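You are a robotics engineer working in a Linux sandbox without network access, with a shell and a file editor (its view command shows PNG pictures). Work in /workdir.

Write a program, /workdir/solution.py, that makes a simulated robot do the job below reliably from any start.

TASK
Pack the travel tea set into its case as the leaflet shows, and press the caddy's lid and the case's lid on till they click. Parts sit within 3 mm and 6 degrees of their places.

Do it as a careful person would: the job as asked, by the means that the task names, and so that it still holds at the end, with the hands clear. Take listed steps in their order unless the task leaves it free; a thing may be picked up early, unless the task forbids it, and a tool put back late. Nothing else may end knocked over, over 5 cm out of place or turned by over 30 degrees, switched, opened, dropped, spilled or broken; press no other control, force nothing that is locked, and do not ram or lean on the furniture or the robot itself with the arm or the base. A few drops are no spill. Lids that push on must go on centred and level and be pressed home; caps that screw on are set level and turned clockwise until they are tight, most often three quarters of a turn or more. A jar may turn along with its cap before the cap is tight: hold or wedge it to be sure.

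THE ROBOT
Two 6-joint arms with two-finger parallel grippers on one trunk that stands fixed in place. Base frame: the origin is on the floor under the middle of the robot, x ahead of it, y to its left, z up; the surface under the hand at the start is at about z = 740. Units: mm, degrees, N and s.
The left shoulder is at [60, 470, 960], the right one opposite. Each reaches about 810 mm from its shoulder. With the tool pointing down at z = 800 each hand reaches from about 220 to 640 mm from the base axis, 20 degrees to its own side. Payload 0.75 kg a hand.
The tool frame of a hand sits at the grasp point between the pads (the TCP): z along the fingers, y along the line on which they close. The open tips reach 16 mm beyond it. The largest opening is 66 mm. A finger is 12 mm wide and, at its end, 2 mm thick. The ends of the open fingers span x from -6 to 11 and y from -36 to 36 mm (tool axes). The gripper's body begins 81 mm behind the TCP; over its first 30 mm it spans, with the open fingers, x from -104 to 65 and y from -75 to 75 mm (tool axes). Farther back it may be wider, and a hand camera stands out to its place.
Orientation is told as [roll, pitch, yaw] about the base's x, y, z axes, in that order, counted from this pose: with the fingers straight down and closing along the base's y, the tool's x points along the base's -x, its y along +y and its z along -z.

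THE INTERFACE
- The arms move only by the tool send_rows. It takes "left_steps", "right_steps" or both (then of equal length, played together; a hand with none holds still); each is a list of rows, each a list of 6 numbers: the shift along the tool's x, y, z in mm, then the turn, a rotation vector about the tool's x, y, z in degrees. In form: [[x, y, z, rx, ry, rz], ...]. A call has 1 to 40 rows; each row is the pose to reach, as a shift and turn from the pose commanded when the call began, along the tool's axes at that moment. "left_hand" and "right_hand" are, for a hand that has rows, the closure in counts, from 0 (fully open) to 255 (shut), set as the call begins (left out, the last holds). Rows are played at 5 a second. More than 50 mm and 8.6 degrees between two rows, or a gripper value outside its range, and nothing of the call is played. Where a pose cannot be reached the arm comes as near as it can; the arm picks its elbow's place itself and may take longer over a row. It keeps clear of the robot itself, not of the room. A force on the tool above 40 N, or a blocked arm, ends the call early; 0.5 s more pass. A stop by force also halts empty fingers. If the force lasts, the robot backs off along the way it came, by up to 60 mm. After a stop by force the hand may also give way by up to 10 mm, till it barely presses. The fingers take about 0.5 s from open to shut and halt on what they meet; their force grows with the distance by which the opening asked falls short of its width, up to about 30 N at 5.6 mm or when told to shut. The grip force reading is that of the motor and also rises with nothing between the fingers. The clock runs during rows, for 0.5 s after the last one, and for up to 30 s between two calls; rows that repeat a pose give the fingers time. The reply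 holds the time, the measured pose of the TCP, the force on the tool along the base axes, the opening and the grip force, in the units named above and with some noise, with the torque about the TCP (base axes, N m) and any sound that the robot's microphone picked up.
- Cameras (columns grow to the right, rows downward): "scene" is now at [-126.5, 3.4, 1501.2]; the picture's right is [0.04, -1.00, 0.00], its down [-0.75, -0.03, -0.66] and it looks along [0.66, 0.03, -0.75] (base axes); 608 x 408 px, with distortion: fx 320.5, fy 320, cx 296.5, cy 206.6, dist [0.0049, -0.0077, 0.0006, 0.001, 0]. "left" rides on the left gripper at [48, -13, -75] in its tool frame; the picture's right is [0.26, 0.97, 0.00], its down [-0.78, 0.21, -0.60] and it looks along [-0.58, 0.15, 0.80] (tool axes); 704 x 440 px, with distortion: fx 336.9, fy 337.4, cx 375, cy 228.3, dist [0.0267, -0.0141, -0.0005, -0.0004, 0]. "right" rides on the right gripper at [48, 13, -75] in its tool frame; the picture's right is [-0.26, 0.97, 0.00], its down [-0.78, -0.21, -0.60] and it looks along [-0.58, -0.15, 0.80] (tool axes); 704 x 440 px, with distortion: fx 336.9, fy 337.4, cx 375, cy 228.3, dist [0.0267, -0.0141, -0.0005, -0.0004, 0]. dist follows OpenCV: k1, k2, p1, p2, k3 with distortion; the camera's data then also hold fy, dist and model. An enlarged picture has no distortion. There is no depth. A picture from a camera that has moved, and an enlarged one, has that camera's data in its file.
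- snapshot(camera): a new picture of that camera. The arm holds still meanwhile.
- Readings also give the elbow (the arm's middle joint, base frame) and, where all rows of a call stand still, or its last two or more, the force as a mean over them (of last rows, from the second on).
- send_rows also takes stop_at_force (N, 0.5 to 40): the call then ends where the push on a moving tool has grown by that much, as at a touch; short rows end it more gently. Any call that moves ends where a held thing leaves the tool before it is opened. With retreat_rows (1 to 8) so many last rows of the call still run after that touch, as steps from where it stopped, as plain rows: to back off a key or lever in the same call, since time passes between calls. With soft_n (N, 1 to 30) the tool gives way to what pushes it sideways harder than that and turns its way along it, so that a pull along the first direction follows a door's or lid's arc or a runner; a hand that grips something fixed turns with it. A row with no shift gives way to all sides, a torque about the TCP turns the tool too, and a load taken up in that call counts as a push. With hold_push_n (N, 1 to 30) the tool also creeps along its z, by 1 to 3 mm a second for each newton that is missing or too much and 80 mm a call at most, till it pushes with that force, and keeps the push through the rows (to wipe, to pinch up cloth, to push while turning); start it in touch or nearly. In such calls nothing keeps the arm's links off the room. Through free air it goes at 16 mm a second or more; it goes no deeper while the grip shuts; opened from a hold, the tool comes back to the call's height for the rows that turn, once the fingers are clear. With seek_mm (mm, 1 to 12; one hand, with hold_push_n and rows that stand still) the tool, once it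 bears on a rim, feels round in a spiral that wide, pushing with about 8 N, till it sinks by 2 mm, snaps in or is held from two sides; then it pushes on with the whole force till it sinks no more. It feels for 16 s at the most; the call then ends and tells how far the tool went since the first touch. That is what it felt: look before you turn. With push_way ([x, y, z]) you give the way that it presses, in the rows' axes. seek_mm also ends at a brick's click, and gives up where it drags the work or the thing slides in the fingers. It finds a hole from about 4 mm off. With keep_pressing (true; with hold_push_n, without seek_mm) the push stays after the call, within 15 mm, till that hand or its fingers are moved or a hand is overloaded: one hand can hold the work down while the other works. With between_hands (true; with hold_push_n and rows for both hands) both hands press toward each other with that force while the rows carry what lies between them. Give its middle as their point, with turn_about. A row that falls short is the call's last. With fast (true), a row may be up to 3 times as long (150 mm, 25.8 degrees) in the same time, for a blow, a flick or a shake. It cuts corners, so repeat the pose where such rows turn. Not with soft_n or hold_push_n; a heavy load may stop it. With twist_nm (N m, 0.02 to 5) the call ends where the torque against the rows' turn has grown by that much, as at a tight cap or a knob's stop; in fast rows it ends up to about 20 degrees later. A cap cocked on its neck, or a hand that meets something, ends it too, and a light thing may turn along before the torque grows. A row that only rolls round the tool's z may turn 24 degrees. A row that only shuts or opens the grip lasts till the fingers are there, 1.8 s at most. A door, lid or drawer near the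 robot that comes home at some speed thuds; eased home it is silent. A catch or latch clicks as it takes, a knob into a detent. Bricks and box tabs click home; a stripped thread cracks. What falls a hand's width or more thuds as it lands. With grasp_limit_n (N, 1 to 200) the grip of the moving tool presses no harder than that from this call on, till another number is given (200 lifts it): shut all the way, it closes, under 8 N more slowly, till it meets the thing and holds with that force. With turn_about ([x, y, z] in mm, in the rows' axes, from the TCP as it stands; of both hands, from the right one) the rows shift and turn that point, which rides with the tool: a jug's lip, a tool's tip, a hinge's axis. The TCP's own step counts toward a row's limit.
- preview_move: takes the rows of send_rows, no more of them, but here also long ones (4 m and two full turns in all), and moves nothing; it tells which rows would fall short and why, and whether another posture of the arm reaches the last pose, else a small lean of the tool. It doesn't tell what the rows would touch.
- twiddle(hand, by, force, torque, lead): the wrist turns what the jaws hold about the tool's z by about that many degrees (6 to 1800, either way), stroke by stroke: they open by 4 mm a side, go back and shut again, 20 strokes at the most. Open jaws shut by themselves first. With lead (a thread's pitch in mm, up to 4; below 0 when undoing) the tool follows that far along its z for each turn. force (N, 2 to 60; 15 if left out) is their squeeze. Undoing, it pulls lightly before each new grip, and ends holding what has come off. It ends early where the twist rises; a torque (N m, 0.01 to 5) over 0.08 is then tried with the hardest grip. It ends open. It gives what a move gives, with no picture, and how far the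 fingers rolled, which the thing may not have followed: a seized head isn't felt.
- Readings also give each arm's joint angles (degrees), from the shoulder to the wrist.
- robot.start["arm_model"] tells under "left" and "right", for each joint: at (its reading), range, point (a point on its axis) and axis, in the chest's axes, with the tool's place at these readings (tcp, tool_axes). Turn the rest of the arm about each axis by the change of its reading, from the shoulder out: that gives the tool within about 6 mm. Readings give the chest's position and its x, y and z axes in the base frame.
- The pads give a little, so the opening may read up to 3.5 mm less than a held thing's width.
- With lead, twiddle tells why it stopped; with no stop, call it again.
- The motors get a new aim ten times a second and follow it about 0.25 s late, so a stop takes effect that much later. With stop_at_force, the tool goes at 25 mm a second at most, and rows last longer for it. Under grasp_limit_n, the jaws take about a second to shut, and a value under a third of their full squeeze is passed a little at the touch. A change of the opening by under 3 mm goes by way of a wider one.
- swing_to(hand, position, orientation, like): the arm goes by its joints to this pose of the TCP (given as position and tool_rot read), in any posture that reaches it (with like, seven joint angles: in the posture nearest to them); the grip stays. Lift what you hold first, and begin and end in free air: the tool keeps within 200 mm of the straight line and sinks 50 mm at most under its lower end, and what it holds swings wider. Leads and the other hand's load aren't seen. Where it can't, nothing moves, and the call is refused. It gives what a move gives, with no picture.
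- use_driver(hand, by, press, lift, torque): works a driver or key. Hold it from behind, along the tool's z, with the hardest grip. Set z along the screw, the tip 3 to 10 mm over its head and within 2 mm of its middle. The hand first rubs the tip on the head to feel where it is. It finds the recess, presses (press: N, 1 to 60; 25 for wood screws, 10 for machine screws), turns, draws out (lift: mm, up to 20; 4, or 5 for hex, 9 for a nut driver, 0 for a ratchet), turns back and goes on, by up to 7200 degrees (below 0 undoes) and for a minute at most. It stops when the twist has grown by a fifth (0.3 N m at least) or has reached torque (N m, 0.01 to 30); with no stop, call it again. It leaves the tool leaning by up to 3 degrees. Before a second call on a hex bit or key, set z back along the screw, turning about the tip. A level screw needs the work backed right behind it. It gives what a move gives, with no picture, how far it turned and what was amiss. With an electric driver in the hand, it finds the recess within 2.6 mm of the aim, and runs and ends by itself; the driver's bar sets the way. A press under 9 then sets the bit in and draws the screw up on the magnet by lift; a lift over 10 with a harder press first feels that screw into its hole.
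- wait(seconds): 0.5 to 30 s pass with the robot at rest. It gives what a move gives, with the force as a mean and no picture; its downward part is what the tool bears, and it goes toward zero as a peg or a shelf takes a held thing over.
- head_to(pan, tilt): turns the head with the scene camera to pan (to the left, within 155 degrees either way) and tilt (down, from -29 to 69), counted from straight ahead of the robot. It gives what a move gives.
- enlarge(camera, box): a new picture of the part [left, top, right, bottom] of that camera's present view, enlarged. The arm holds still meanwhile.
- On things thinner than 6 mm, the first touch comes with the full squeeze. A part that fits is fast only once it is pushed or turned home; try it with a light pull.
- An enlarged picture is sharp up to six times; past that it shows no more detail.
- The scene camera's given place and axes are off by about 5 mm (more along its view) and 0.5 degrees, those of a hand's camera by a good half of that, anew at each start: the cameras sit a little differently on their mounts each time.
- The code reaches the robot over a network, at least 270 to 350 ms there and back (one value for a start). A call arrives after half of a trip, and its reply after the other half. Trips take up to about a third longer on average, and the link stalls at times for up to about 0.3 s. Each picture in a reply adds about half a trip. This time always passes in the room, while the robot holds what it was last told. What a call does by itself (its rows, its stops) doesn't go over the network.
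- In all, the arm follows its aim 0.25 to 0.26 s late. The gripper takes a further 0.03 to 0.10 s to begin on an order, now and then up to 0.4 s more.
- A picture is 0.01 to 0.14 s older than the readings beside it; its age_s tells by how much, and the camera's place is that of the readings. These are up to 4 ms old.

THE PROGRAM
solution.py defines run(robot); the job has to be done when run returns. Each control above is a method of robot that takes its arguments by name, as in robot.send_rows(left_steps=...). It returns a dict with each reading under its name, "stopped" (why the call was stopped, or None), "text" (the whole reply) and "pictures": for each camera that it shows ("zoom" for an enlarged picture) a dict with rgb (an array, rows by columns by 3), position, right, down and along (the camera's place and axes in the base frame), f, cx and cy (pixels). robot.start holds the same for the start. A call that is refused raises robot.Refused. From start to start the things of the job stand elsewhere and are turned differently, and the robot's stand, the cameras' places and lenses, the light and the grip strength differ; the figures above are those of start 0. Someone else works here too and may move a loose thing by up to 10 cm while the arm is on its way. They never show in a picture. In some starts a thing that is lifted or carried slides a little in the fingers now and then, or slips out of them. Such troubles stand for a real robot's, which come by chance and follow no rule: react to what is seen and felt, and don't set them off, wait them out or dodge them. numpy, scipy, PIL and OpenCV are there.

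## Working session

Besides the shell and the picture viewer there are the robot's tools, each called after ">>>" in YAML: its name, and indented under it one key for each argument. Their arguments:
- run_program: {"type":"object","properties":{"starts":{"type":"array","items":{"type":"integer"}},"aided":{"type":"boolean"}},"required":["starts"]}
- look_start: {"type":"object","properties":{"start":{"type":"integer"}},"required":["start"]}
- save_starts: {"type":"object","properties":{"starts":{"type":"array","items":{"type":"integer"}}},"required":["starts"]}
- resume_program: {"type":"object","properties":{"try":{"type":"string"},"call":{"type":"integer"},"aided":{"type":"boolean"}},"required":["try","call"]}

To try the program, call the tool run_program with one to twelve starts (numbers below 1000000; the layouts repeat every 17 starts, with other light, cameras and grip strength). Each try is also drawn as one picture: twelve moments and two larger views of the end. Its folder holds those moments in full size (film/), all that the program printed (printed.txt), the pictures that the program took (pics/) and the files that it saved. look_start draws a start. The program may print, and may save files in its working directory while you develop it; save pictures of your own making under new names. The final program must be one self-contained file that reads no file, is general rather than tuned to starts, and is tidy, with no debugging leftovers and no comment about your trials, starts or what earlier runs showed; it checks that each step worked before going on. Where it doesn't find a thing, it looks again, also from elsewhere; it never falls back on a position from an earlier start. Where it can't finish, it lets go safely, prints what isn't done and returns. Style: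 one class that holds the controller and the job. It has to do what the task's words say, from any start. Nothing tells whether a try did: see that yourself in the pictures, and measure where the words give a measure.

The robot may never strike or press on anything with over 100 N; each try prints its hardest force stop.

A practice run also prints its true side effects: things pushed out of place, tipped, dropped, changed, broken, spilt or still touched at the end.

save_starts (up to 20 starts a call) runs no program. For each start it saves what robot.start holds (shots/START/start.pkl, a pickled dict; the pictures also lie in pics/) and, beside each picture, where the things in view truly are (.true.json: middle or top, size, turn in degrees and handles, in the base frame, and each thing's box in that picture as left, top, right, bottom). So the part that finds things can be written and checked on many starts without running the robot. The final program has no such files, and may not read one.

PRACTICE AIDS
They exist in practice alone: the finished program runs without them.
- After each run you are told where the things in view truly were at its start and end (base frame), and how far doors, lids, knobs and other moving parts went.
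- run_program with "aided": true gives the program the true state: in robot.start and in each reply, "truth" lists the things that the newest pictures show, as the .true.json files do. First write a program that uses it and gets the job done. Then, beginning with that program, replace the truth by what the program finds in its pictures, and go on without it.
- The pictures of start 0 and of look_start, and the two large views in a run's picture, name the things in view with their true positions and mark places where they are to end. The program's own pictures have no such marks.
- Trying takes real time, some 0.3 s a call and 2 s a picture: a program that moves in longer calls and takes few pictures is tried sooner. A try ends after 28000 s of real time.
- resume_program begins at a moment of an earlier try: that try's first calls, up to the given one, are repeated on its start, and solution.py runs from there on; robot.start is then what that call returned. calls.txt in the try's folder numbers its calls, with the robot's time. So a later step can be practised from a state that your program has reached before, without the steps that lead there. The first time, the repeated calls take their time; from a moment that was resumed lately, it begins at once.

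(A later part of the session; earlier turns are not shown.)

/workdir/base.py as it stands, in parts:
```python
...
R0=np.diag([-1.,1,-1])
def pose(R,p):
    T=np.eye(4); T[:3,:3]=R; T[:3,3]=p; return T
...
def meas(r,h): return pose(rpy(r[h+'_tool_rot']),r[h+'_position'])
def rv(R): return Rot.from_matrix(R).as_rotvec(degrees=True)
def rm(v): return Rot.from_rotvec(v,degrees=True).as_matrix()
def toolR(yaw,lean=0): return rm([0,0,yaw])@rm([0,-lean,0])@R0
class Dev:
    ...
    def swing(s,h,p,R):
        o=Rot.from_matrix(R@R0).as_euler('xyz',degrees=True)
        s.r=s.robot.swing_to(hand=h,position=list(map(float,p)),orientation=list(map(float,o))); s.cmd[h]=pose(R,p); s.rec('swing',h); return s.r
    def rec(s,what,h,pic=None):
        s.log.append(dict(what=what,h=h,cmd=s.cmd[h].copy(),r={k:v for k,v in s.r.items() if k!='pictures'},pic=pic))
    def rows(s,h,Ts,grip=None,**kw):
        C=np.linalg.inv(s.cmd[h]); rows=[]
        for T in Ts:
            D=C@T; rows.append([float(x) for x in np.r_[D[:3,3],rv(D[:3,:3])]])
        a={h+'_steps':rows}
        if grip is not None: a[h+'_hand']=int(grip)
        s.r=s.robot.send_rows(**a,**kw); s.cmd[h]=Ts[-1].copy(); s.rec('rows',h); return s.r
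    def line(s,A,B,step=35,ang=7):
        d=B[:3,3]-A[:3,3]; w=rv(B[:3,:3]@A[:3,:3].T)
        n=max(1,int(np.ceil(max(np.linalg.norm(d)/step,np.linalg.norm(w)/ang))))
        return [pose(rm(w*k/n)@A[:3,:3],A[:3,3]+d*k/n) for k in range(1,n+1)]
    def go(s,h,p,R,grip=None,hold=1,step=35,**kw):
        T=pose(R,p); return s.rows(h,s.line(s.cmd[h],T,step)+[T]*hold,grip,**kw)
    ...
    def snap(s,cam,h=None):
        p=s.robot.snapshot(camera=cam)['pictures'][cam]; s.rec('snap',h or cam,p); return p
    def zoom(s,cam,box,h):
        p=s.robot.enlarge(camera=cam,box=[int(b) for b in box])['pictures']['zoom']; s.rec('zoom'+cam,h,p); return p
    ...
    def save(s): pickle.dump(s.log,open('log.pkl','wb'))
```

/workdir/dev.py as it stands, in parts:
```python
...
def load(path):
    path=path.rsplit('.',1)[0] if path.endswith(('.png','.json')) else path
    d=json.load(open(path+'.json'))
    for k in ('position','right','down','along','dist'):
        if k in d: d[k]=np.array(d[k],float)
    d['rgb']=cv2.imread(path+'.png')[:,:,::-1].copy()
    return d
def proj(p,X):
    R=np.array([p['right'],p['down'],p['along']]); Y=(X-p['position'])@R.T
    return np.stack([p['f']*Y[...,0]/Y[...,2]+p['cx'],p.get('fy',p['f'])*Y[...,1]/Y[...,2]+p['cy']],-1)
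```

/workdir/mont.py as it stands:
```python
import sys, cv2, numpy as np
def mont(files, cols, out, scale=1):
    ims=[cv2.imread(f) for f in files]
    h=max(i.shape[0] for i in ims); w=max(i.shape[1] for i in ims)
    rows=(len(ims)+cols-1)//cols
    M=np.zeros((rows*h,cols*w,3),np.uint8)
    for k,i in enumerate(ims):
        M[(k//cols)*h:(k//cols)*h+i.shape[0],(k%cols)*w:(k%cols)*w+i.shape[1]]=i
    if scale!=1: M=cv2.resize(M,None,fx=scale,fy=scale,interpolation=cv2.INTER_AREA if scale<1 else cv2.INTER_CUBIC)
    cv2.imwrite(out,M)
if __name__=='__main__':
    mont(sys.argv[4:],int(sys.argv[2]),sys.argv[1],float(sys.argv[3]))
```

```bash
cd /workdir; R=$(ls -d runs/* | tail -1); ls $R $R/pics; cat $R/printed.txt; python3 mont.py v/a.png 2 1.3 $(ls $R/pics/*.png | tail -4)
```

```text
runs/003_start0:
calls.txt
film
film.png
log.pkl
pics
printed.txt
solution.py

runs/003_start0/pics:
000_left.json
000_left.png
000_right.json
000_right.png
000_scene.json
000_scene.png
005_zoom.json
005_zoom.png
008_zoom.json
008_zoom.png
009_zoom.json
009_zoom.png
011_left.json
011_left.png
left hand would fall short: row 2 (row 2: the arm is stretched; short by 130.0 mm and 0.0 degrees; no clear posture reaches the last pose from here)
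time: 1.8
left_position: [335.4, 115.4, 994.3]
left_tool_rot: [0.8, 0.4, -0.1]
left_wrist_force: [1.2, -2.1, 1.6]
left_ft_torque: [0.09, 0.13, 0.0]
left_gripper_width: 66.0
left_gripper_force: 0.0
left_joint angles: [52.2, 18.9, 0.0, 77.0, -0.2, 85.0, 52.2]
left_elbow: [154.0, 346.7, 1224.9]
right_position: [380.4, -449.0, 990.3]
right_tool_rot: [-0.4, 1.7, -0.1]
right_wrist_force: [8.0, 1.2, 2.1]
right_ft_torque: [-0.08, 0.22, -0.01]
right_gripper_width: 66.0
right_gripper_force: 0.0
right_joint angles: [4.0, -4.4, 0.0, 108.6, -0.3, 77.5, 4.1]
right_elbow: [98.5, -466.7, 1265.7]
chest position: [0.0, 0.1, 959.9]
chest axes: [[1.0, -0.0001, 0.0], [0.0001, 1.0, 0.0], [0.0, 0.0, 1.0]]
head pan, tilt: [2.4, 48.7] [ 0.4   1.   -9.7  -0.4   1.7  -0.09]
[-2.1 -0.9 -0.3  0.2  0.2 -0. ] [43.5, 23.3, 0.0, 78.8, 0.0, 78.2, 43.5]
[-2.4   5.   -7.3   1.    0.9   0.09]
[-1.8  3.2 -6.9  0.8  0.7  0.4] [47.3, 34.7, 0.0, 74.7, -0.1, 71.7, -42.3]
[-1.9  2.1 -7.1  0.6  0.7 -0.2] 0.1 23.8
200 [-2.1  2.4 -7.2  0.7  0.8 -0.2] 14.1 0.1
128 [-2.4  2.5 -8.   0.7  0.8 -0.1] 33.0 0.1
60 [-2.3  2.5 -8.   0.7  0.8 -0.2] 50.1 0.1
0 [-1.5  2.  -8.1  0.6  0.7 -0.2] 66.3 0.0
t 24.250345945358276
axis 0
1 [-1.5  1.9 -8.3] [ 0.6  0.7 -0.2] [-1.0, 0.7, 0.9] [47.4, 34.9, 0.0, 74.7, 0.1, 71.3, 47.1]
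2 [-1.4  2.  -8.4] [ 0.6  0.7 -0.2] [-0.2, 0.5, 0.8] [47.3, 34.9, 0.0, 74.7, 0.1, 71.3, 47.1]
3 [-1.3  2.  -8.4] [ 0.6  0.7 -0.1] [-6.2, 4.9, -1.0] [47.3, 34.9, 0.0, 74.7, 0.1, 71.3, 47.1]
4 [-0.1  2.1 -7.2] [ 0.7  0.8 -0. ] [-8.7, 9.2, -1.2] [47.2, 35.1, 0.0, 74.1, 0.1, 71.9, 47.1]
6 [ 2.3  2.4 -6.6] [ 0.7  0.8 -0. ] [-7.8, 8.3, -0.8] [47.0, 35.4, 0.0, 73.5, 0.1, 72.2, 46.9]
8 [ 4.2  2.2 -6.8] [ 0.7  0.8 -0.1] [-9.6, 8.7, -0.8] [46.9, 35.7, 0.0, 73.0, 0.1, 72.4, 46.7]
6 [ 4.3  2.2 -6.8] [ 0.7  0.8 -0.1] [-2.6, 3.0, 1.2] [46.8, 35.7, 0.0, 73.0, 0.1, 72.4, 46.7]
4 [ 4.2  2.2 -7. ] [ 0.7  0.8 -0.1] [4.3, -2.5, 2.1] [46.9, 35.7, 0.0, 73.0, 0.1, 72.4, 46.7]
3 [ 3.1  2.7 -8.7] [ 0.9   0.9  -0.11] [2.3, -1.2, 2.2] [46.9, 35.7, 0.0, 73.3, 0.1, 72.3, 46.8]
2 [ 2.3  2.3 -8.8] [ 0.9   1.   -0.11] [2.6, -2.7, 1.7] [47.0, 35.7, 0.0, 73.3, 0.1, 72.3, 46.8]
1 [  0.7   3.  -10.7] [ 1.1   1.1  -0.11] [4.9, -4.2, 0.7] [47.1, 35.7, 0.0, 73.8, 0.1, 72.1, 46.9]
0 [  0.    3.2 -11.2] [ 1.1   1.2  -0.11] [5.1, -6.1, 0.4] [47.1, 35.7, 0.0, 73.9, 0.1, 72.1, 47.0]
-1 [ -1.6   3.1 -13.1] [ 1.2   1.3  -0.11] [6.5, -6.2, 0.7] [47.3, 35.7, 0.0, 74.3, 0.1, 71.8, 47.1]
-2 [ -2.5   2.7 -13.4] [ 1.3   1.3  -0.11] [4.2, -5.4, 0.9] [47.4, 35.7, 0.0, 74.3, 0.1, 71.8, 47.2]
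-4 [ -4.4   3.  -15.5] [ 1.5   1.4  -0.12] [6.7, -7.8, 0.4] [47.5, 35.7, 0.0, 74.8, 0.1, 71.6, 47.4]
-6 [ -6.9   3.  -16.7] [ 1.6   1.6  -0.12] [7.4, -8.2, 0.2] [47.7, 35.6, 0.0, 75.1, 0.1, 71.5, 47.5]
0 [ -5.    2.7 -15.2] [ 1.4   1.4  -0.12] [-4.9, 5.7, -2.6] [47.6, 35.6, 0.0, 74.8, 0.1, 71.7, 47.4]
axis 1
1 [ -4.2   3.1 -14.6] [ 1.4   1.4  -0.02] [-2.8, 3.3, -2.3] [47.5, 35.6, 0.0, 74.7, 0.1, 71.7, 47.4]
2 [ -4.    3.1 -14.5] [ 1.4   1.4  -0.02] [2.0, -2.4, -1.4] [47.5, 35.6, 0.0, 74.7, 0.1, 71.7, 47.4]
3 [ -3.6   3.5 -14.5] [ 1.4   1.4  -0.02] [5.7, -6.0, 0.5] [47.4, 35.6, 0.0, 74.7, 0.1, 71.7, 47.3]
4 [ -3.    5.6 -15.6] [ 1.5   1.5  -0.02] [6.6, -7.5, -1.0] [47.2, 35.6, 0.0, 74.9, 0.1, 71.6, 47.1]
6 [ -3.7   7.5 -17.7] [ 1.7   1.7  -0.03] [7.1, -7.4, -0.6] [47.1, 35.6, 0.0, 75.5, 0.1, 71.4, 47.0]
8 [ -4.3  10.  -20.1] [ 1.9   1.9  -0.03] [8.2, -8.6, -1.3] [47.0, 35.5, 0.0, 76.0, 0.1, 71.2, 46.8]
6 [ -4.3  10.1 -20. ] [ 1.9   1.9  -0.03] [2.4, -2.2, -3.2] [47.0, 35.5, 0.0, 76.1, 0.1, 71.2, 46.8]
4 [ -4.1   9.9 -19.6] [ 1.9   1.8  -0.03] [-1.5, 2.7, -3.5] [47.0, 35.5, 0.0, 76.0, 0.1, 71.2, 46.8]
3 [ -3.2   8.8 -18.2] [ 1.7   1.7  -0.03] [-4.2, 4.2, -3.3] [47.0, 35.5, 0.0, 75.8, 0.1, 71.2, 46.8]
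2 [ -2.9   7.4 -16.7] [ 1.6   1.6  -0.12] [-4.3, 5.4, -3.3] [47.0, 35.4, 0.0, 75.4, 0.1, 71.4, 46.9]
1 [ -2.2   5.8 -14.4] [ 1.4   1.4  -0.12] [-5.4, 6.4, -2.4] [47.1, 35.4, 0.0, 75.0, 0.1, 71.6, 47.0]
0 [ -2.8   5.  -13.9] [ 1.4   1.4  -0.12] [-3.9, 5.7, -2.4] [47.2, 35.4, 0.0, 74.9, 0.1, 71.6, 47.1]
-1 [ -2.3   3.8 -12.5] [ 1.2   1.2  -0.11] [-5.1, 7.7, -1.3] [47.3, 35.4, 0.0, 74.6, 0.1, 71.7, 47.2]
-2 [ -2.2   2.3 -11.4] [ 1.1   1.1  -0.11] [-7.1, 8.5, -2.1] [47.4, 35.4, 0.0, 74.4, 0.1, 71.8, 47.2]
-4 [-1.7 -0.4 -8.2] [ 0.8   0.9  -0.11] [-7.7, 8.6, -1.6] [47.6, 35.5, 0.0, 73.7, 0.1, 72.1, 47.4]
-6 [-0.8 -2.2 -6.5] [ 0.7  0.8 -0.1] [-8.0, 10.1, -0.9] [47.7, 35.6, 0.0, 73.1, 0.1, 72.4, 47.5]
0 [ -3.    0.2 -10.5] [ 1.1   1.1  -0.11] [5.6, -5.2, 1.1] [47.6, 35.6, 0.0, 73.9, 0.1, 72.1, 47.5]
axis 2
1 [ -3.1   0.4 -10.7] [ 1.1   1.1  -0.11] [2.4, -3.6, 0.6] [47.6, 35.6, 0.0, 73.9, 0.1, 72.1, 47.5]
2 [ -3.1   0.6 -10.8] [ 1.1   1.1  -0.01] [2.5, -3.6, -0.1] [47.6, 35.6, 0.0, 74.0, 0.1, 72.1, 47.5]
3 [ -3.1   0.8 -10.8] [ 1.2   1.2  -0.01] [2.4, -3.5, -1.0] [47.6, 35.6, 0.0, 74.0, 0.1, 72.1, 47.4]
4 [ -3.3   1.2 -10.8] [ 1.3   1.2  -0.01] [1.0, -2.7, -1.1] [47.6, 35.6, 0.0, 74.0, 0.1, 72.2, 47.4]
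6 [ -4.    2.1 -10.6] [ 1.5   1.5  -0.02] [0.2, -0.7, -3.1] [47.6, 35.6, 0.0, 74.0, 0.1, 72.6, 47.4]
8 [ -4.3   2.6 -10.3] [ 1.6   1.6  -0.02] [-1.9, 2.1, -2.9] [47.5, 35.6, 0.0, 74.0, 0.1, 72.8, 47.4]
6 [ -4.2   2.6 -10.1] [ 1.6   1.6  -0.02] [2.9, -2.3, -0.7] [47.5, 35.5, 0.0, 73.9, 0.1, 72.8, 47.4]
4 [-3.8  2.2 -9.9] [ 1.5   1.4  -0.02] [2.5, -3.4, -0.2] [47.5, 35.5, 0.0, 73.9, 0.1, 72.6, 47.4]
3 [-3.6  2.1 -9.9] [ 1.4   1.4  -0.02] [0.0, -0.8, 0.0] [47.5, 35.5, 0.0, 74.0, 0.1, 72.6, 47.4]
2 [-3.3  1.9 -9.9] [ 1.3   1.3  -0.01] [0.8, -1.1, 1.1] [47.5, 35.5, 0.0, 74.0, 0.1, 72.4, 47.4]
1 [ -2.9   1.5 -10.3] [ 1.1   1.1  -0.01] [4.8, -5.9, 1.4] [47.5, 35.5, 0.0, 74.0, 0.1, 72.1, 47.4]
0 [ -2.7   1.4 -10.5] [ 1.1   1.1  -0.01] [2.3, -2.6, 1.1] [47.5, 35.5, 0.0, 74.1, 0.1, 72.0, 47.4]
-1 [ -2.7   1.5 -10.6] [ 1.1   1.1  -0.01] [0.6, -2.3, 0.8] [47.5, 35.5, 0.0, 74.1, 0.1, 72.0, 47.4]
-2 [ -2.4   1.3 -10.8] [ 1.    1.   -0.01] [1.2, -1.9, 2.2] [47.5, 35.5, 0.0, 74.1, 0.1, 71.8, 47.4]
-4 [ -1.6   0.7 -11.4] [ 0.8   0.8  -0.01] [3.5, -4.3, 2.4] [47.5, 35.5, 0.0, 74.2, 0.1, 71.5, 47.4]
-6 [ -1.4   0.6 -12. ] [ 0.8   0.8  -0.01] [3.2, -4.1, 3.1] [47.5, 35.5, 0.0, 74.4, 0.1, 71.2, 47.4]
0 [ -2.5   1.9 -12.2] [ 1.1   1.1  -0.01] [-1.6, 0.7, -0.1] [47.4, 35.5, 0.0, 74.4, 0.1, 71.6, 47.4]
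t 85.60095119476318 81.7
[-2.30e+00  1.90e+00 -1.21e+01  1.10e+00  1.10e+00 -1.00e-02] [-1.3, 0.8, -0.3]
[ -2.4    2.1  -12.1    1.1    1.1    0.09] [0.5, -1.6, -0.2]
[ -2.5    2.3  -12.2    1.1    1.1    0.09] [1.7, -2.0, -0.9]
```

View /workdir/v/a.png

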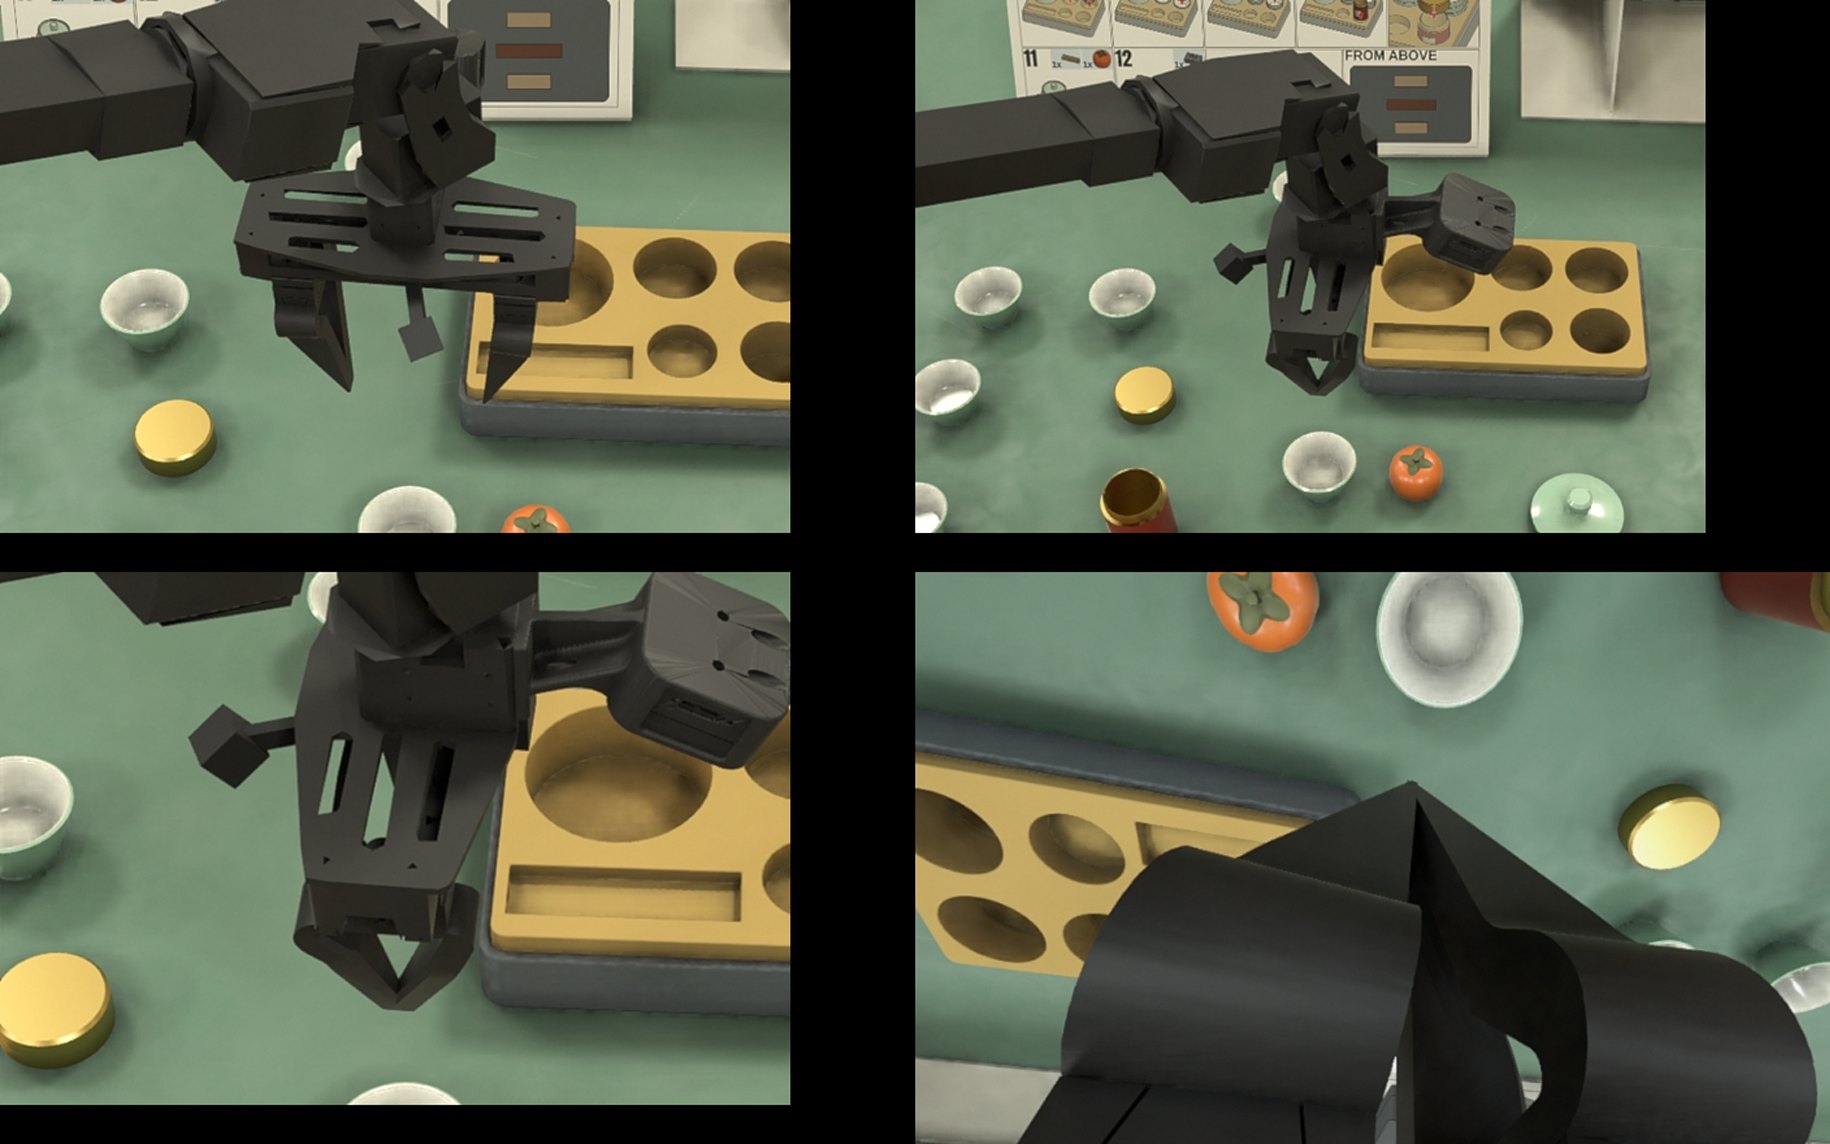

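```bash
cd /workdir; cat > kin.py <<'E'
import numpy as np
from scipy.spatial.transform import Rotation as Rot
SH={'left':np.array([60,470,960.]),'right':np.array([60,-470,960.])}
SG={'left':np.array([-1,1,1,-1,1,-1.]),'right':np.array([1,1,1,1,1,1.])}
def rx(a): c,s=np.cos(a),np.sin(a); return np.array([[1,0,0],[0,c,-s],[0,s,c]])
def ry(a): c,s=np.cos(a),np.sin(a); return np.array([[c,0,s],[0,1,0],[-s,0,c]])
def rz(a): c,s=np.cos(a),np.sin(a); return np.array([[c,-s,0],[s,c,0],[0,0,1]])
TOOL=np.array([[0,0,1],[0,1,0],[-1,0,0.]])
def fk(h,q,full=False):
    q=np.radians(q)*SG[h]
    R1=rz(q[0]); R2=R1@ry(q[1]); E=SH[h]+R2@[60,0,300]; R3=R2@ry(q[2]-np.pi/2); W=E+R3@[300,0,0]
    R4=R3@rx(q[3]); R5=R4@ry(q[4]); R6=R5@rx(q[5]); T=np.eye(4); T[:3,:3]=R6@TOOL; T[:3,3]=W+R6@[199.7,0,0]
    if full: return T,np.array([SH[h],SH[h],E,W,W,W]),np.array([[0,0,1],R1[:,1],R1[:,1],R3[:,0],R4[:,1],R5[:,0]])*SG[h][:,None]
    return T
def ik(h,T):
    W=T[:3,3]-199.7*T[:3,2]-SH[h]; a=np.arctan2(W[1],W[0]); r=np.hypot(W[0],W[1]); L=np.hypot(60,300); D=np.hypot(r,W[2])
    c=(D*D-L*L-9e4)/(2*L*300)
    if abs(c)>1: return None
    b=np.arccos(c); el=np.arctan2(W[2],r)+np.arctan2(300*np.sin(b),L+300*np.cos(b))
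    q2=np.arctan2(300,60)-el; q3=b+np.arctan2(60,300)
    M=(rz(a)@ry(q2+q3-np.pi/2)).T@T[:3,:3]@TOOL.T
    q5=np.arccos(np.clip(M[0,0],-1,1)); q4=np.arctan2(M[1,0],-M[2,0]); q6=np.arctan2(M[0,1],M[0,2])
    return np.degrees([a,q2,q3,q4,q5,q6])*SG[h]
E
python3 - <<'E'
from kin import *; from base import *
np.set_printoptions(suppress=True,linewidth=150,precision=2)
L=pickle.load(open('runs/003_start0/log.pkl','rb'))
for e in L[:3]:
  for h in('left','right'):
    print(np.delete(e['r'][h+'_joint angles'],2),ik(h,meas(e['r'],h)))
for e in L[1:48]:
    if e['what'] not in('rows','swing'): continue
    h=e['h']; qm=ik(h,meas(e['r'],h)); qc=ik(h,e['cmd'])
    T,P,A=fk(h,qm,True); J=np.r_[np.cross(A,T[:3,3]-P).T/1000,A.T]
    tau=J.T@np.r_[e['r'][h+'_wrist_force'],e['r'][h+'_ft_torque']]
    print(qc[[0,1,2,4]],(qm-qc),tau[:5])
E
```

```text
[52.2 18.9 77.  -0.2 85.  52.2] [52.24 18.83 77.03 -0.18 85.02 52.16]
[  4.   -4.4 108.6  -0.3  77.5   4.1] [  3.92  -4.49 108.74  -0.29  77.47   4.08]
[43.5 23.3 78.8  0.  78.2 43.5] [43.52 23.26 78.78 -0.01 78.25 43.53]
[  3.8  -4.5 108.8  -0.3  77.4   4. ] [  3.79  -4.58 108.97  -0.29  77.34   3.95]
[47.2 34.7 74.9  0.  71.8 47.2] [47.24 34.5  75.16 -0.02 71.69 47.34]
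[  3.8  -4.5 108.9  -0.3  77.4   4. ] [  3.79  -4.62 109.01  -0.29  77.34   4.05]
[43.26 23.23 78.76 78.01] [ 0.26  0.03  0.01 -0.01  0.24  0.26] [ 0.25 -1.27 -1.14  0.09 -0.13]
[47.42 34.12 74.35 71.54] [-0.18  0.38  0.81 -0.02  0.15 -0.08] [-0.01  0.44  3.05 -0.06  2.39]
[47.42 34.12 74.35 71.54] [-0.09  0.5   0.52 -0.02  0.05  0.32] [-0.44  0.83  3.53 -0.11  2.3 ]
[47.42 34.12 74.35 71.54] [-0.04  0.56  0.45  0.11 -0.09 -0.28] [-0.69 -0.53 -0.3  -0.32  0.13]
[47.42 34.12 74.35 71.54] [-0.05  0.59  0.41  0.12  0.05 -0.3 ] [-0.01  0.32  2.03  0.02  1.34]
[47.42 34.12 74.35 71.54] [-0.04  0.59  0.57  0.12 -0.11 -0.18] [0.49 0.9  2.75 0.22 1.64]
[47.42 34.12 74.35 71.54] [-0.04  0.61  0.55  0.12 -0.1  -0.29] [-0.28  0.87  2.89 -0.14  1.78]
[47.42 34.12 74.35 71.54] [-0.07  0.7   0.41  0.11 -0.19 -0.31] [ 0.04 -0.54 -0.82  0.07 -0.26]
[47.34 34.25 74.11 71.64] [ 0.02  0.59  0.64  0.11 -0.31 -0.22] [ 0.09 -0.19  0.26  0.14  0.39]
[47.25 34.39 73.87 71.74] [ 0.09  0.46  0.89  0.11 -0.43 -0.15] [-0.09 -0.22  0.06 -0.01  0.24]
[47.17 34.52 73.63 71.85] [ 0.16  0.34  1.11  0.11 -0.52  0.02] [0.61 1.08 2.51 0.27 1.44]
[47.09 34.66 73.39 71.95] [ 0.14  0.36  0.82  0.12 -0.12  0.09] [0.05 1.51 3.92 0.06 2.33]
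[46.92 34.94 72.9  72.17] [ 0.08  0.32  0.76  0.11 -0.03  0.04] [-0.02  1.17  3.39  0.06  2.05]
[46.76 35.21 72.4  72.38] [ 0.1   0.35  0.75  0.11 -0.04 -0.04] [0.53 1.31 3.83 0.24 2.36]
[46.92 34.94 72.9  72.17] [-0.07  0.64  0.23  0.11  0.18 -0.21] [-0.08 -0.32  0.77 -0.01  0.73]
[47.09 34.66 73.39 71.95] [-0.23  0.92 -0.22  0.11  0.36 -0.37] [-0.69 -1.37 -1.9  -0.28 -0.84]
[47.17 34.52 73.63 71.85] [-0.23  1.1  -0.19  0.04  0.36 -0.35] [-0.46 -1.17 -1.19 -0.14 -0.33]
[47.25 34.39 73.87 71.74] [-0.25  1.24 -0.42  0.12  0.52 -0.4 ] [ 0.01 -1.11 -1.51  0.01 -0.66]
[47.34 34.25 74.11 71.64] [-0.23  1.34 -0.2   0.06  0.42 -0.36] [-0.33 -0.71 -1.89 -0.13 -1.05]
[47.42 34.12 74.35 71.54] [-0.3   1.43 -0.27  0.13  0.46 -0.45] [ 0.2  -0.73 -2.3   0.09 -1.38]
[47.5  33.98 74.59 71.43] [-0.24  1.6  -0.17  0.14  0.34 -0.41] [-0.24 -0.99 -2.71 -0.11 -1.59]
[47.59 33.85 74.82 71.33] [-0.2   1.74 -0.37  0.08  0.46 -0.34] [ 0.29 -0.89 -2.11  0.1  -1.16]
[47.76 33.58 75.29 71.13] [-0.2   2.02 -0.41  0.02  0.45 -0.33] [ 0.2  -0.96 -3.01  0.07 -1.82]
[47.93 33.32 75.76 70.93] [-0.2   2.18 -0.45  0.11  0.53 -0.36] [ 0.04 -0.93 -3.2   0.01 -1.96]
[47.42 34.12 74.35 71.54] [ 0.18  1.37  0.66  0.09 -0.06  0.03] [-0.13  1.84  2.83 -0.04  1.31]
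[47.34 33.97 74.61 71.42] [0.16 1.52 0.27 0.09 0.18 0.11] [-0.11  1.43  1.83 -0.03  0.73]
[47.26 33.82 74.86 71.31] [ 0.22  1.69 -0.04  0.09  0.33  0.17] [ 0.03  0.38 -0.59  0.07 -0.66]
[47.19 33.68 75.12 71.2 ] [ 0.23  1.83 -0.28  0.09  0.44  0.19] [-0.08 -0.92 -2.55 -0.02 -1.54]
[47.11 33.53 75.37 71.09] [ 0.1   1.93 -0.23  0.09  0.42  0.05] [ 0.08 -0.25 -2.57  0.09 -1.8 ]
[46.95 33.25 75.88 70.87] [ 0.16  2.2  -0.28  0.09  0.48  0.1 ] [-0.13 -0.51 -2.8  -0.03 -1.86]
[46.8  32.96 76.38 70.66] [ 0.17  2.43 -0.17  0.1   0.43  0.1 ] [-0.05 -0.32 -3.11 -0.03 -2.16]
[46.95 33.25 75.88 70.87] [ 0.    2.12  0.35  0.1   0.22 -0.06] [-0.11  1.26 -0.13 -0.03 -0.66]
[47.11 33.53 75.37 71.09] [-0.13  1.81  0.81  0.02 -0.   -0.16] [-0.39  1.87  1.72 -0.13  0.41]
[47.19 33.68 75.12 71.2 ] [-0.22  1.69  0.73  0.09 -0.02 -0.27] [0.09 2.02 2.53 0.07 0.96]
[47.26 33.82 74.86 71.31] [-0.21  1.57  0.62  0.08  0.06 -0.36] [-0.25  2.07  2.78 -0.13  1.12]
[47.34 33.97 74.61 71.42] [-0.22  1.38  0.48  0.07  0.11 -0.36] [-0.18  1.79  3.01 -0.04  1.46]
[47.42 34.12 74.35 71.54] [-0.18  1.24  0.64  0.08  0.1  -0.32] [-0.5   1.72  2.62 -0.22  1.24]
[47.5  34.26 74.09 71.65] [-0.2   1.03  0.71  0.07 -0.05 -0.34] [-0.7   1.26  2.88 -0.28  1.58]
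[47.57 34.41 73.83 71.76] [-0.17  0.94  0.65  0.07 -0.03 -0.3 ] [-0.25  1.85  3.7  -0.1   1.98]
[47.73 34.71 73.3  71.99] [-0.18  0.63  0.54  0.13  0.03 -0.33] [-0.03  1.62  3.69 -0.03  2.1 ]
[47.88 35.01 72.77 72.22] [-0.27  0.5   0.42  0.12  0.13 -0.41] [-0.44  1.37  3.86 -0.19  2.37]
[47.42 34.12 74.35 71.54] [ 0.21  1.37 -0.3   0.07  0.48  0.08] [-0.33 -1.06 -2.41 -0.11 -1.33]
[47.42 34.05 74.26 71.69] [ 0.2   1.41 -0.12  0.07  0.27  0.07] [ 0.3  -0.66 -1.42  0.12 -0.82]
```

```bash
cd /workdir
cat > exp.py <<'E'
def run(robot):
    d=Dev(robot); t0=time.time(); rng=np.random.default_rng(int(robot.start['left_position'][0]*10))
    park={'left':[340,450,1070],'right':[340,-450,1070]}
    for h in park: d.swing(h,park[h],toolR(0))
    robot.head_to(pan=0,tilt=52)
    r=robot.snapshot(camera='scene'); sc=r['pictures']['scene']; truth=r['truth']
    truth=truth['things'] if isinstance(truth,dict) else truth
    d.rec('scene','left',sc); d.log[-1]['truth']=truth
    def zoomat(X,k,h='left'):
        p=sc; Y=np.array([p['right'],p['down'],p['along']])@(np.array(X)-p['position'])
        u,v=p['f']*Y[0]/Y[2]+p['cx'],p['f']*Y[1]/Y[2]+p['cy']
        return d.zoom('scene',[u-304/k,v-204/k,u+304/k,v+204/k],h)
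    first=abs(robot.start['left_position'][0]-335.1)<.3
    for y in (400,0,-370): zoomat([450,y,750],3.6*sc['f']**-1*280)
    if first:
        for t in truth:
            if 'lid' in t['name'] and 'caddy' not in t['name']: zoomat(t['centre'],6 if 'teapot' in t['name'] else 5)
        P=np.array([420,20,950.]); los=P-sc['position']; los/=np.linalg.norm(los)
        z=np.cross(los,[0,0,1]); z/=np.linalg.norm(z); x=-los; R=np.c_[x,np.cross(z,x),z]
        try:
            d.swing('left',P,R); zoomat(P-z*30,6)
            d.go('left',P,R@rm([0,0,90])); zoomat(P-z*30,6)
            d.go('left',P,R,grip=255); zoomat(P-z*30,6)
            d.go('left',P,R,grip=0)
        except robot.Refused as e: print(e)
        d.swing('left',park['left'],toolR(0))
    for h,sg in (('right',-1),('left',1)):
        d.snap(h)
        for t in truth:
            c=np.array(t['centre']); case=t['name']=='fitted travel case'
            if c[1]*sg<-40 and not case: continue
            for rep in range(5 if case else 1):
                az=np.degrees(np.arctan2(c[1]-SH[h][1],c[0]-60))
                for tries in range(300):
                    lean=rng.uniform(0,8+tries*.2); yaw=rng.uniform(-80,80) if lean<12 else rng.uniform(-30,30)
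                    R=rm([0,0,az])@rm([0,-lean,0])@rm([0,0,yaw])@R0
                    top=t['foot_top_z'][1]
                    p=np.r_[c[:2],top]-R[:,2]*(rng.uniform(70,120) if case else rng.uniform(55,80))+(R[:,0]*rng.uniform(20,70) if case else 0)
                    q=ik(h,pose(R,p))
                    if q is not None and q[2]>32: break
                else: print('no',t['name']); continue
                T=pose(R,p); up=d.cmd[h].copy(); up[2,3]=max(up[2,3],915); U=T.copy(); U[2,3]=max(U[2,3],915)
                qa,qb=ik(h,up),ik(h,U)
                if qa is None or qb is None: print('noup'); continue
                n=int(max(np.abs(qb-qa).max()/6,np.linalg.norm(U[:3,3]-up[:3,3])/35,np.linalg.norm(rv(U[:3,:3]@up[:3,:3].T))/7))+1
                Ts=d.line(d.cmd[h],up)+[fk(h,qa+(qb-qa)*k/n) for k in range(1,n+1)]+d.line(U,T)+[T]
                for k in range(0,len(Ts),38): d.rows(h,Ts[k:k+38])
                if d.r['stopped']: print(d.r['stopped'])
                d.snap(h); d.log[-1]['name']=t['name']
        d.swing(h,park[h],toolR(0))
    print('t',time.time()-t0,d.r['time']); d.save()
E
cat kin.py base.py exp.py > solution.py
```

```text
(no output)
```

>>> run_program:
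  starts: [0,5,8]
  aided: true

```text
start 0: the program ran to its end; ended at 138 s after 67 calls; force stops 0; side effects: none; picture: runs/004_start0/film.png
truly, at the start (base frame, mm): fitted travel case middle [525.0, -20.0, 759.0], turned -90.0 degrees; glass pitcher middle [369.0, -205.0, 767.0], turned -94.0 degrees; travel teapot middle [378.0, -345.0, 763.0], turned -100.0 degrees; china strainer middle [418.0, -506.0, 755.0], turned -179.0 degrees; travel teapot lid middle [352.0, -73.0, 754.0], turned -162.0 degrees; travel cup middle [652.0, 153.0, 755.0], turned 75.0 degrees; travel cup middle [426.0, 393.0, 755.0], turned -159.0 degrees; travel cup middle [525.0, 281.0, 755.0], turned -41.0 degrees; travel cup middle [372.0, 109.0, 755.0], turned -96.0 degrees; travel cup middle [316.0, 384.0, 755.0], turned -176.0 degrees; travel cup middle [522.0, 387.0, 755.0], turned 65.0 degrees; pocket caddy middle [323.0, 227.0, 769.0], turned -166.0 degrees; clay persimmon middle [375.0, 42.0, 755.0], turned 166.0 degrees; bamboo leaf scoop middle [296.0, -252.0, 748.0], turned -100.0 degrees; pocket caddy lid middle [441.0, 250.0, 748.0], turned -180.0 degrees; travel case lid middle [582.0, -300.0, 786.0], turned 158.0 degrees
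truly, at the end (base frame, mm): fitted travel case middle [555.0, -76.0, 759.0], turned -92.0 degrees; glass pitcher middle [369.0, -205.0, 767.0], turned -94.0 degrees; travel teapot middle [378.0, -345.0, 763.0], turned -100.0 degrees; china strainer middle [418.0, -506.0, 755.0], turned -179.0 degrees; travel teapot lid middle [352.0, -73.0, 754.0], turned -162.0 degrees; travel cup middle [652.0, 153.0, 755.0], turned 75.0 degrees; travel cup middle [426.0, 393.0, 755.0], turned -159.0 degrees; travel cup middle [525.0, 281.0, 755.0], turned -41.0 degrees; travel cup middle [372.0, 109.0, 755.0], turned -96.0 degrees; travel cup middle [316.0, 384.0, 755.0], turned -176.0 degrees; travel cup middle [522.0, 387.0, 755.0], turned 65.0 degrees; pocket caddy middle [323.0, 227.0, 769.0], turned -166.0 degrees; clay persimmon middle [375.0, 42.0, 755.0], turned 166.0 degrees; bamboo leaf scoop middle [296.0, -252.0, 748.0], turned -100.0 degrees; pocket caddy lid middle [441.0, 250.0, 748.0], turned -180.0 degrees; travel case lid middle [582.0, -300.0, 786.0], turned 158.0 degrees
noup
noup
t 129.0585162639618 138.1

start 5: the program ran to its end; ended at 135 s after 63 calls; force stops 0; side effects: none; picture: runs/004_start5/film.png
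truly, at the start (base frame, mm): fitted travel case middle [500.0, -47.0, 759.0], turned -77.0 degrees; glass pitcher middle [319.0, -221.0, 767.0], turned -51.0 degrees; travel teapot middle [318.0, -390.0, 763.0], turned -109.0 degrees; china strainer middle [401.0, -506.0, 755.0], turned 66.0 degrees; travel teapot lid middle [340.0, -89.0, 754.0], turned -47.0 degrees; travel cup middle [516.0, 128.0, 755.0], turned -105.0 degrees; travel cup middle [530.0, 209.0, 755.0], turned -3.0 degrees; travel cup middle [541.0, 344.0, 755.0], turned -10.0 degrees; travel cup middle [421.0, 168.0, 755.0], turned -55.0 degrees; travel cup middle [354.0, 30.0, 755.0], turned 72.0 degrees; travel cup middle [568.0, 439.0, 755.0], turned -9.0 degrees; pocket caddy middle [275.0, 15.0, 769.0], turned -60.0 degrees; clay persimmon middle [337.0, 401.0, 755.0], turned -152.0 degrees; bamboo leaf scoop middle [301.0, 153.0, 748.0], turned 37.0 degrees; pocket caddy lid middle [360.0, 272.0, 748.0], turned -91.0 degrees; travel case lid middle [569.0, -310.0, 786.0], turned -155.0 degrees
truly, at the end (base frame, mm): fitted travel case middle [494.0, -100.0, 759.0], turned -77.0 degrees; glass pitcher middle [319.0, -221.0, 767.0], turned -51.0 degrees; travel teapot middle [318.0, -390.0, 763.0], turned -109.0 degrees; china strainer middle [401.0, -506.0, 755.0], turned 66.0 degrees; travel teapot lid middle [340.0, -89.0, 754.0], turned -47.0 degrees; travel cup middle [516.0, 128.0, 755.0], turned -105.0 degrees; travel cup middle [530.0, 209.0, 755.0], turned -3.0 degrees; travel cup middle [541.0, 344.0, 755.0], turned -10.0 degrees; travel cup middle [421.0, 168.0, 755.0], turned -55.0 degrees; travel cup middle [354.0, 30.0, 755.0], turned 72.0 degrees; travel cup middle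 [568.0, 439.0, 755.0], turned -9.0 degrees; pocket caddy middle [275.0, 15.0, 769.0], turned -60.0 degrees; clay persimmon middle [337.0, 401.0, 755.0], turned -152.0 degrees; bamboo leaf scoop middle [301.0, 153.0, 748.0], turned 37.0 degrees; pocket caddy lid middle [360.0, 272.0, 748.0], turned -91.0 degrees; travel case lid middle [569.0, -310.0, 786.0], turned -155.0 degrees
noup
t 127.95301175117493 135.2

start 8: the program ran to its end; ended at 143 s after 63 calls; force stops 0; side effects: none; picture: runs/004_start8/film.png
truly, at the start (base frame, mm): fitted travel case middle [459.0, 83.0, 759.0], turned 87.0 degrees; glass pitcher middle [372.0, -157.0, 767.0], turned 40.0 degrees; travel teapot middle [430.0, -357.0, 763.0], turned -104.0 degrees; china strainer middle [303.0, -277.0, 755.0], turned 105.0 degrees; travel teapot lid middle [275.0, 62.0, 754.0], turned 168.0 degrees; travel cup middle [591.0, 487.0, 755.0], turned -14.0 degrees; travel cup middle [375.0, 560.0, 755.0], turned 22.0 degrees; travel cup middle [508.0, 248.0, 755.0], turned 9.0 degrees; travel cup middle [281.0, -30.0, 755.0], turned 85.0 degrees; travel cup middle [472.0, 338.0, 755.0], turned 26.0 degrees; travel cup middle [300.0, 365.0, 755.0], turned 97.0 degrees; pocket caddy middle [378.0, 409.0, 769.0], turned 94.0 degrees; clay persimmon middle [385.0, 303.0, 755.0], turned -46.0 degrees; bamboo leaf scoop middle [353.0, 237.0, 748.0], turned 168.0 degrees; pocket caddy lid middle [551.0, 574.0, 748.0], turned -68.0 degrees; travel case lid middle [585.0, -195.0, 786.0], turned -12.0 degrees
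truly, at the end (base frame, mm): fitted travel case middle [459.0, 83.0, 759.0], turned 87.0 degrees; glass pitcher middle [372.0, -157.0, 767.0], turned 40.0 degrees; travel teapot middle [430.0, -357.0, 763.0], turned -104.0 degrees; china strainer middle [303.0, -277.0, 755.0], turned 105.0 degrees; travel teapot lid middle [275.0, 62.0, 754.0], turned 168.0 degrees; travel cup middle [591.0, 487.0, 755.0], turned -14.0 degrees; travel cup middle [375.0, 560.0, 755.0], turned 22.0 degrees; travel cup middle [508.0, 248.0, 755.0], turned 9.0 degrees; travel cup middle [296.0, -113.0, 755.0], turned 92.0 degrees; travel cup middle [472.0, 338.0, 755.0], turned 26.0 degrees; travel cup middle [300.0, 365.0, 755.0], turned 97.0 degrees; pocket caddy middle [378.0, 409.0, 769.0], turned 94.0 degrees; clay persimmon middle [385.0, 303.0, 755.0], turned -46.0 degrees; bamboo leaf scoop middle [353.0, 237.0, 748.0], turned 168.0 degrees; pocket caddy lid middle [551.0, 574.0, 748.0], turned -68.0 degrees; travel case lid middle [585.0, -195.0, 786.0], turned -12.0 degrees
t 131.88741207122803 142.5
```

```bash
cd /workdir; ls runs; ls runs/004_start0/pics/*.png | wc -l; df -h . | tail -1
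```

```text
002_start0
003_start0
004_start0
004_start5
004_start8
37
/dev/vda        252G  1.6G   80G   2% /
```

```bash
cd /workdir; python3 - <<'E'
from kin import *; from base import *; from dev import *
L=pickle.load(open('runs/004_start0/log.pkl','rb'))
Z=[e for e in L if e['what']=='zoomscene']
print(len(Z))
ims=[]
for e in Z[5:8]:
    p=e['pic']; T=meas(e['r'],'left'); s=5
    k=len(ims)
    u,v=np.meshgrid(np.arange(-60*s,60*s)/s,np.arange(-100*s,30*s)/s)
    X=T[:3,3]+u[...,None]*T[:3,0 if k==1 else 1]+v[...,None]*T[:3,2]
    m=proj(p,X).astype(np.float32)
    im=cv2.remap(p['rgb'],m[...,0],m[...,1],cv2.INTER_CUBIC)[:,:,::-1].copy()
    im=(255*(im/255.)**.6).astype(np.uint8)
    for a in range(-60,61,10): cv2.line(im,((a+60)*s,0),((a+60)*s,650),(0,0,255) if a else (255,0,0),1)
    for a in range(-100,31,10): cv2.line(im,(0,(a+100)*s),(600,(a+100)*s),(0,0,255) if a else (255,0,0),1)
    ims.append(im)
top=np.hstack(ims)
bot=np.hstack([cv2.resize(e['pic']['rgb'][:,:,::-1],(600,404)) for e in [Z[3],Z[4],Z[1]]])
cv2.imwrite('v/a.png',np.vstack([top,bot]))
S=[e['pic']['rgb'][:,:,::-1] for e in L if e['what']=='snap' and 'name' in e]
S=[cv2.resize(i,None,fx=.55,fy=.55,interpolation=cv2.INTER_AREA) for i in S]
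while len(S)%5: S.append(S[0]*0)
cv2.imwrite('v/b.png',np.vstack([np.hstack(S[i:i+5]) for i in range(0,len(S),5)]))
E
```

```text
8
```

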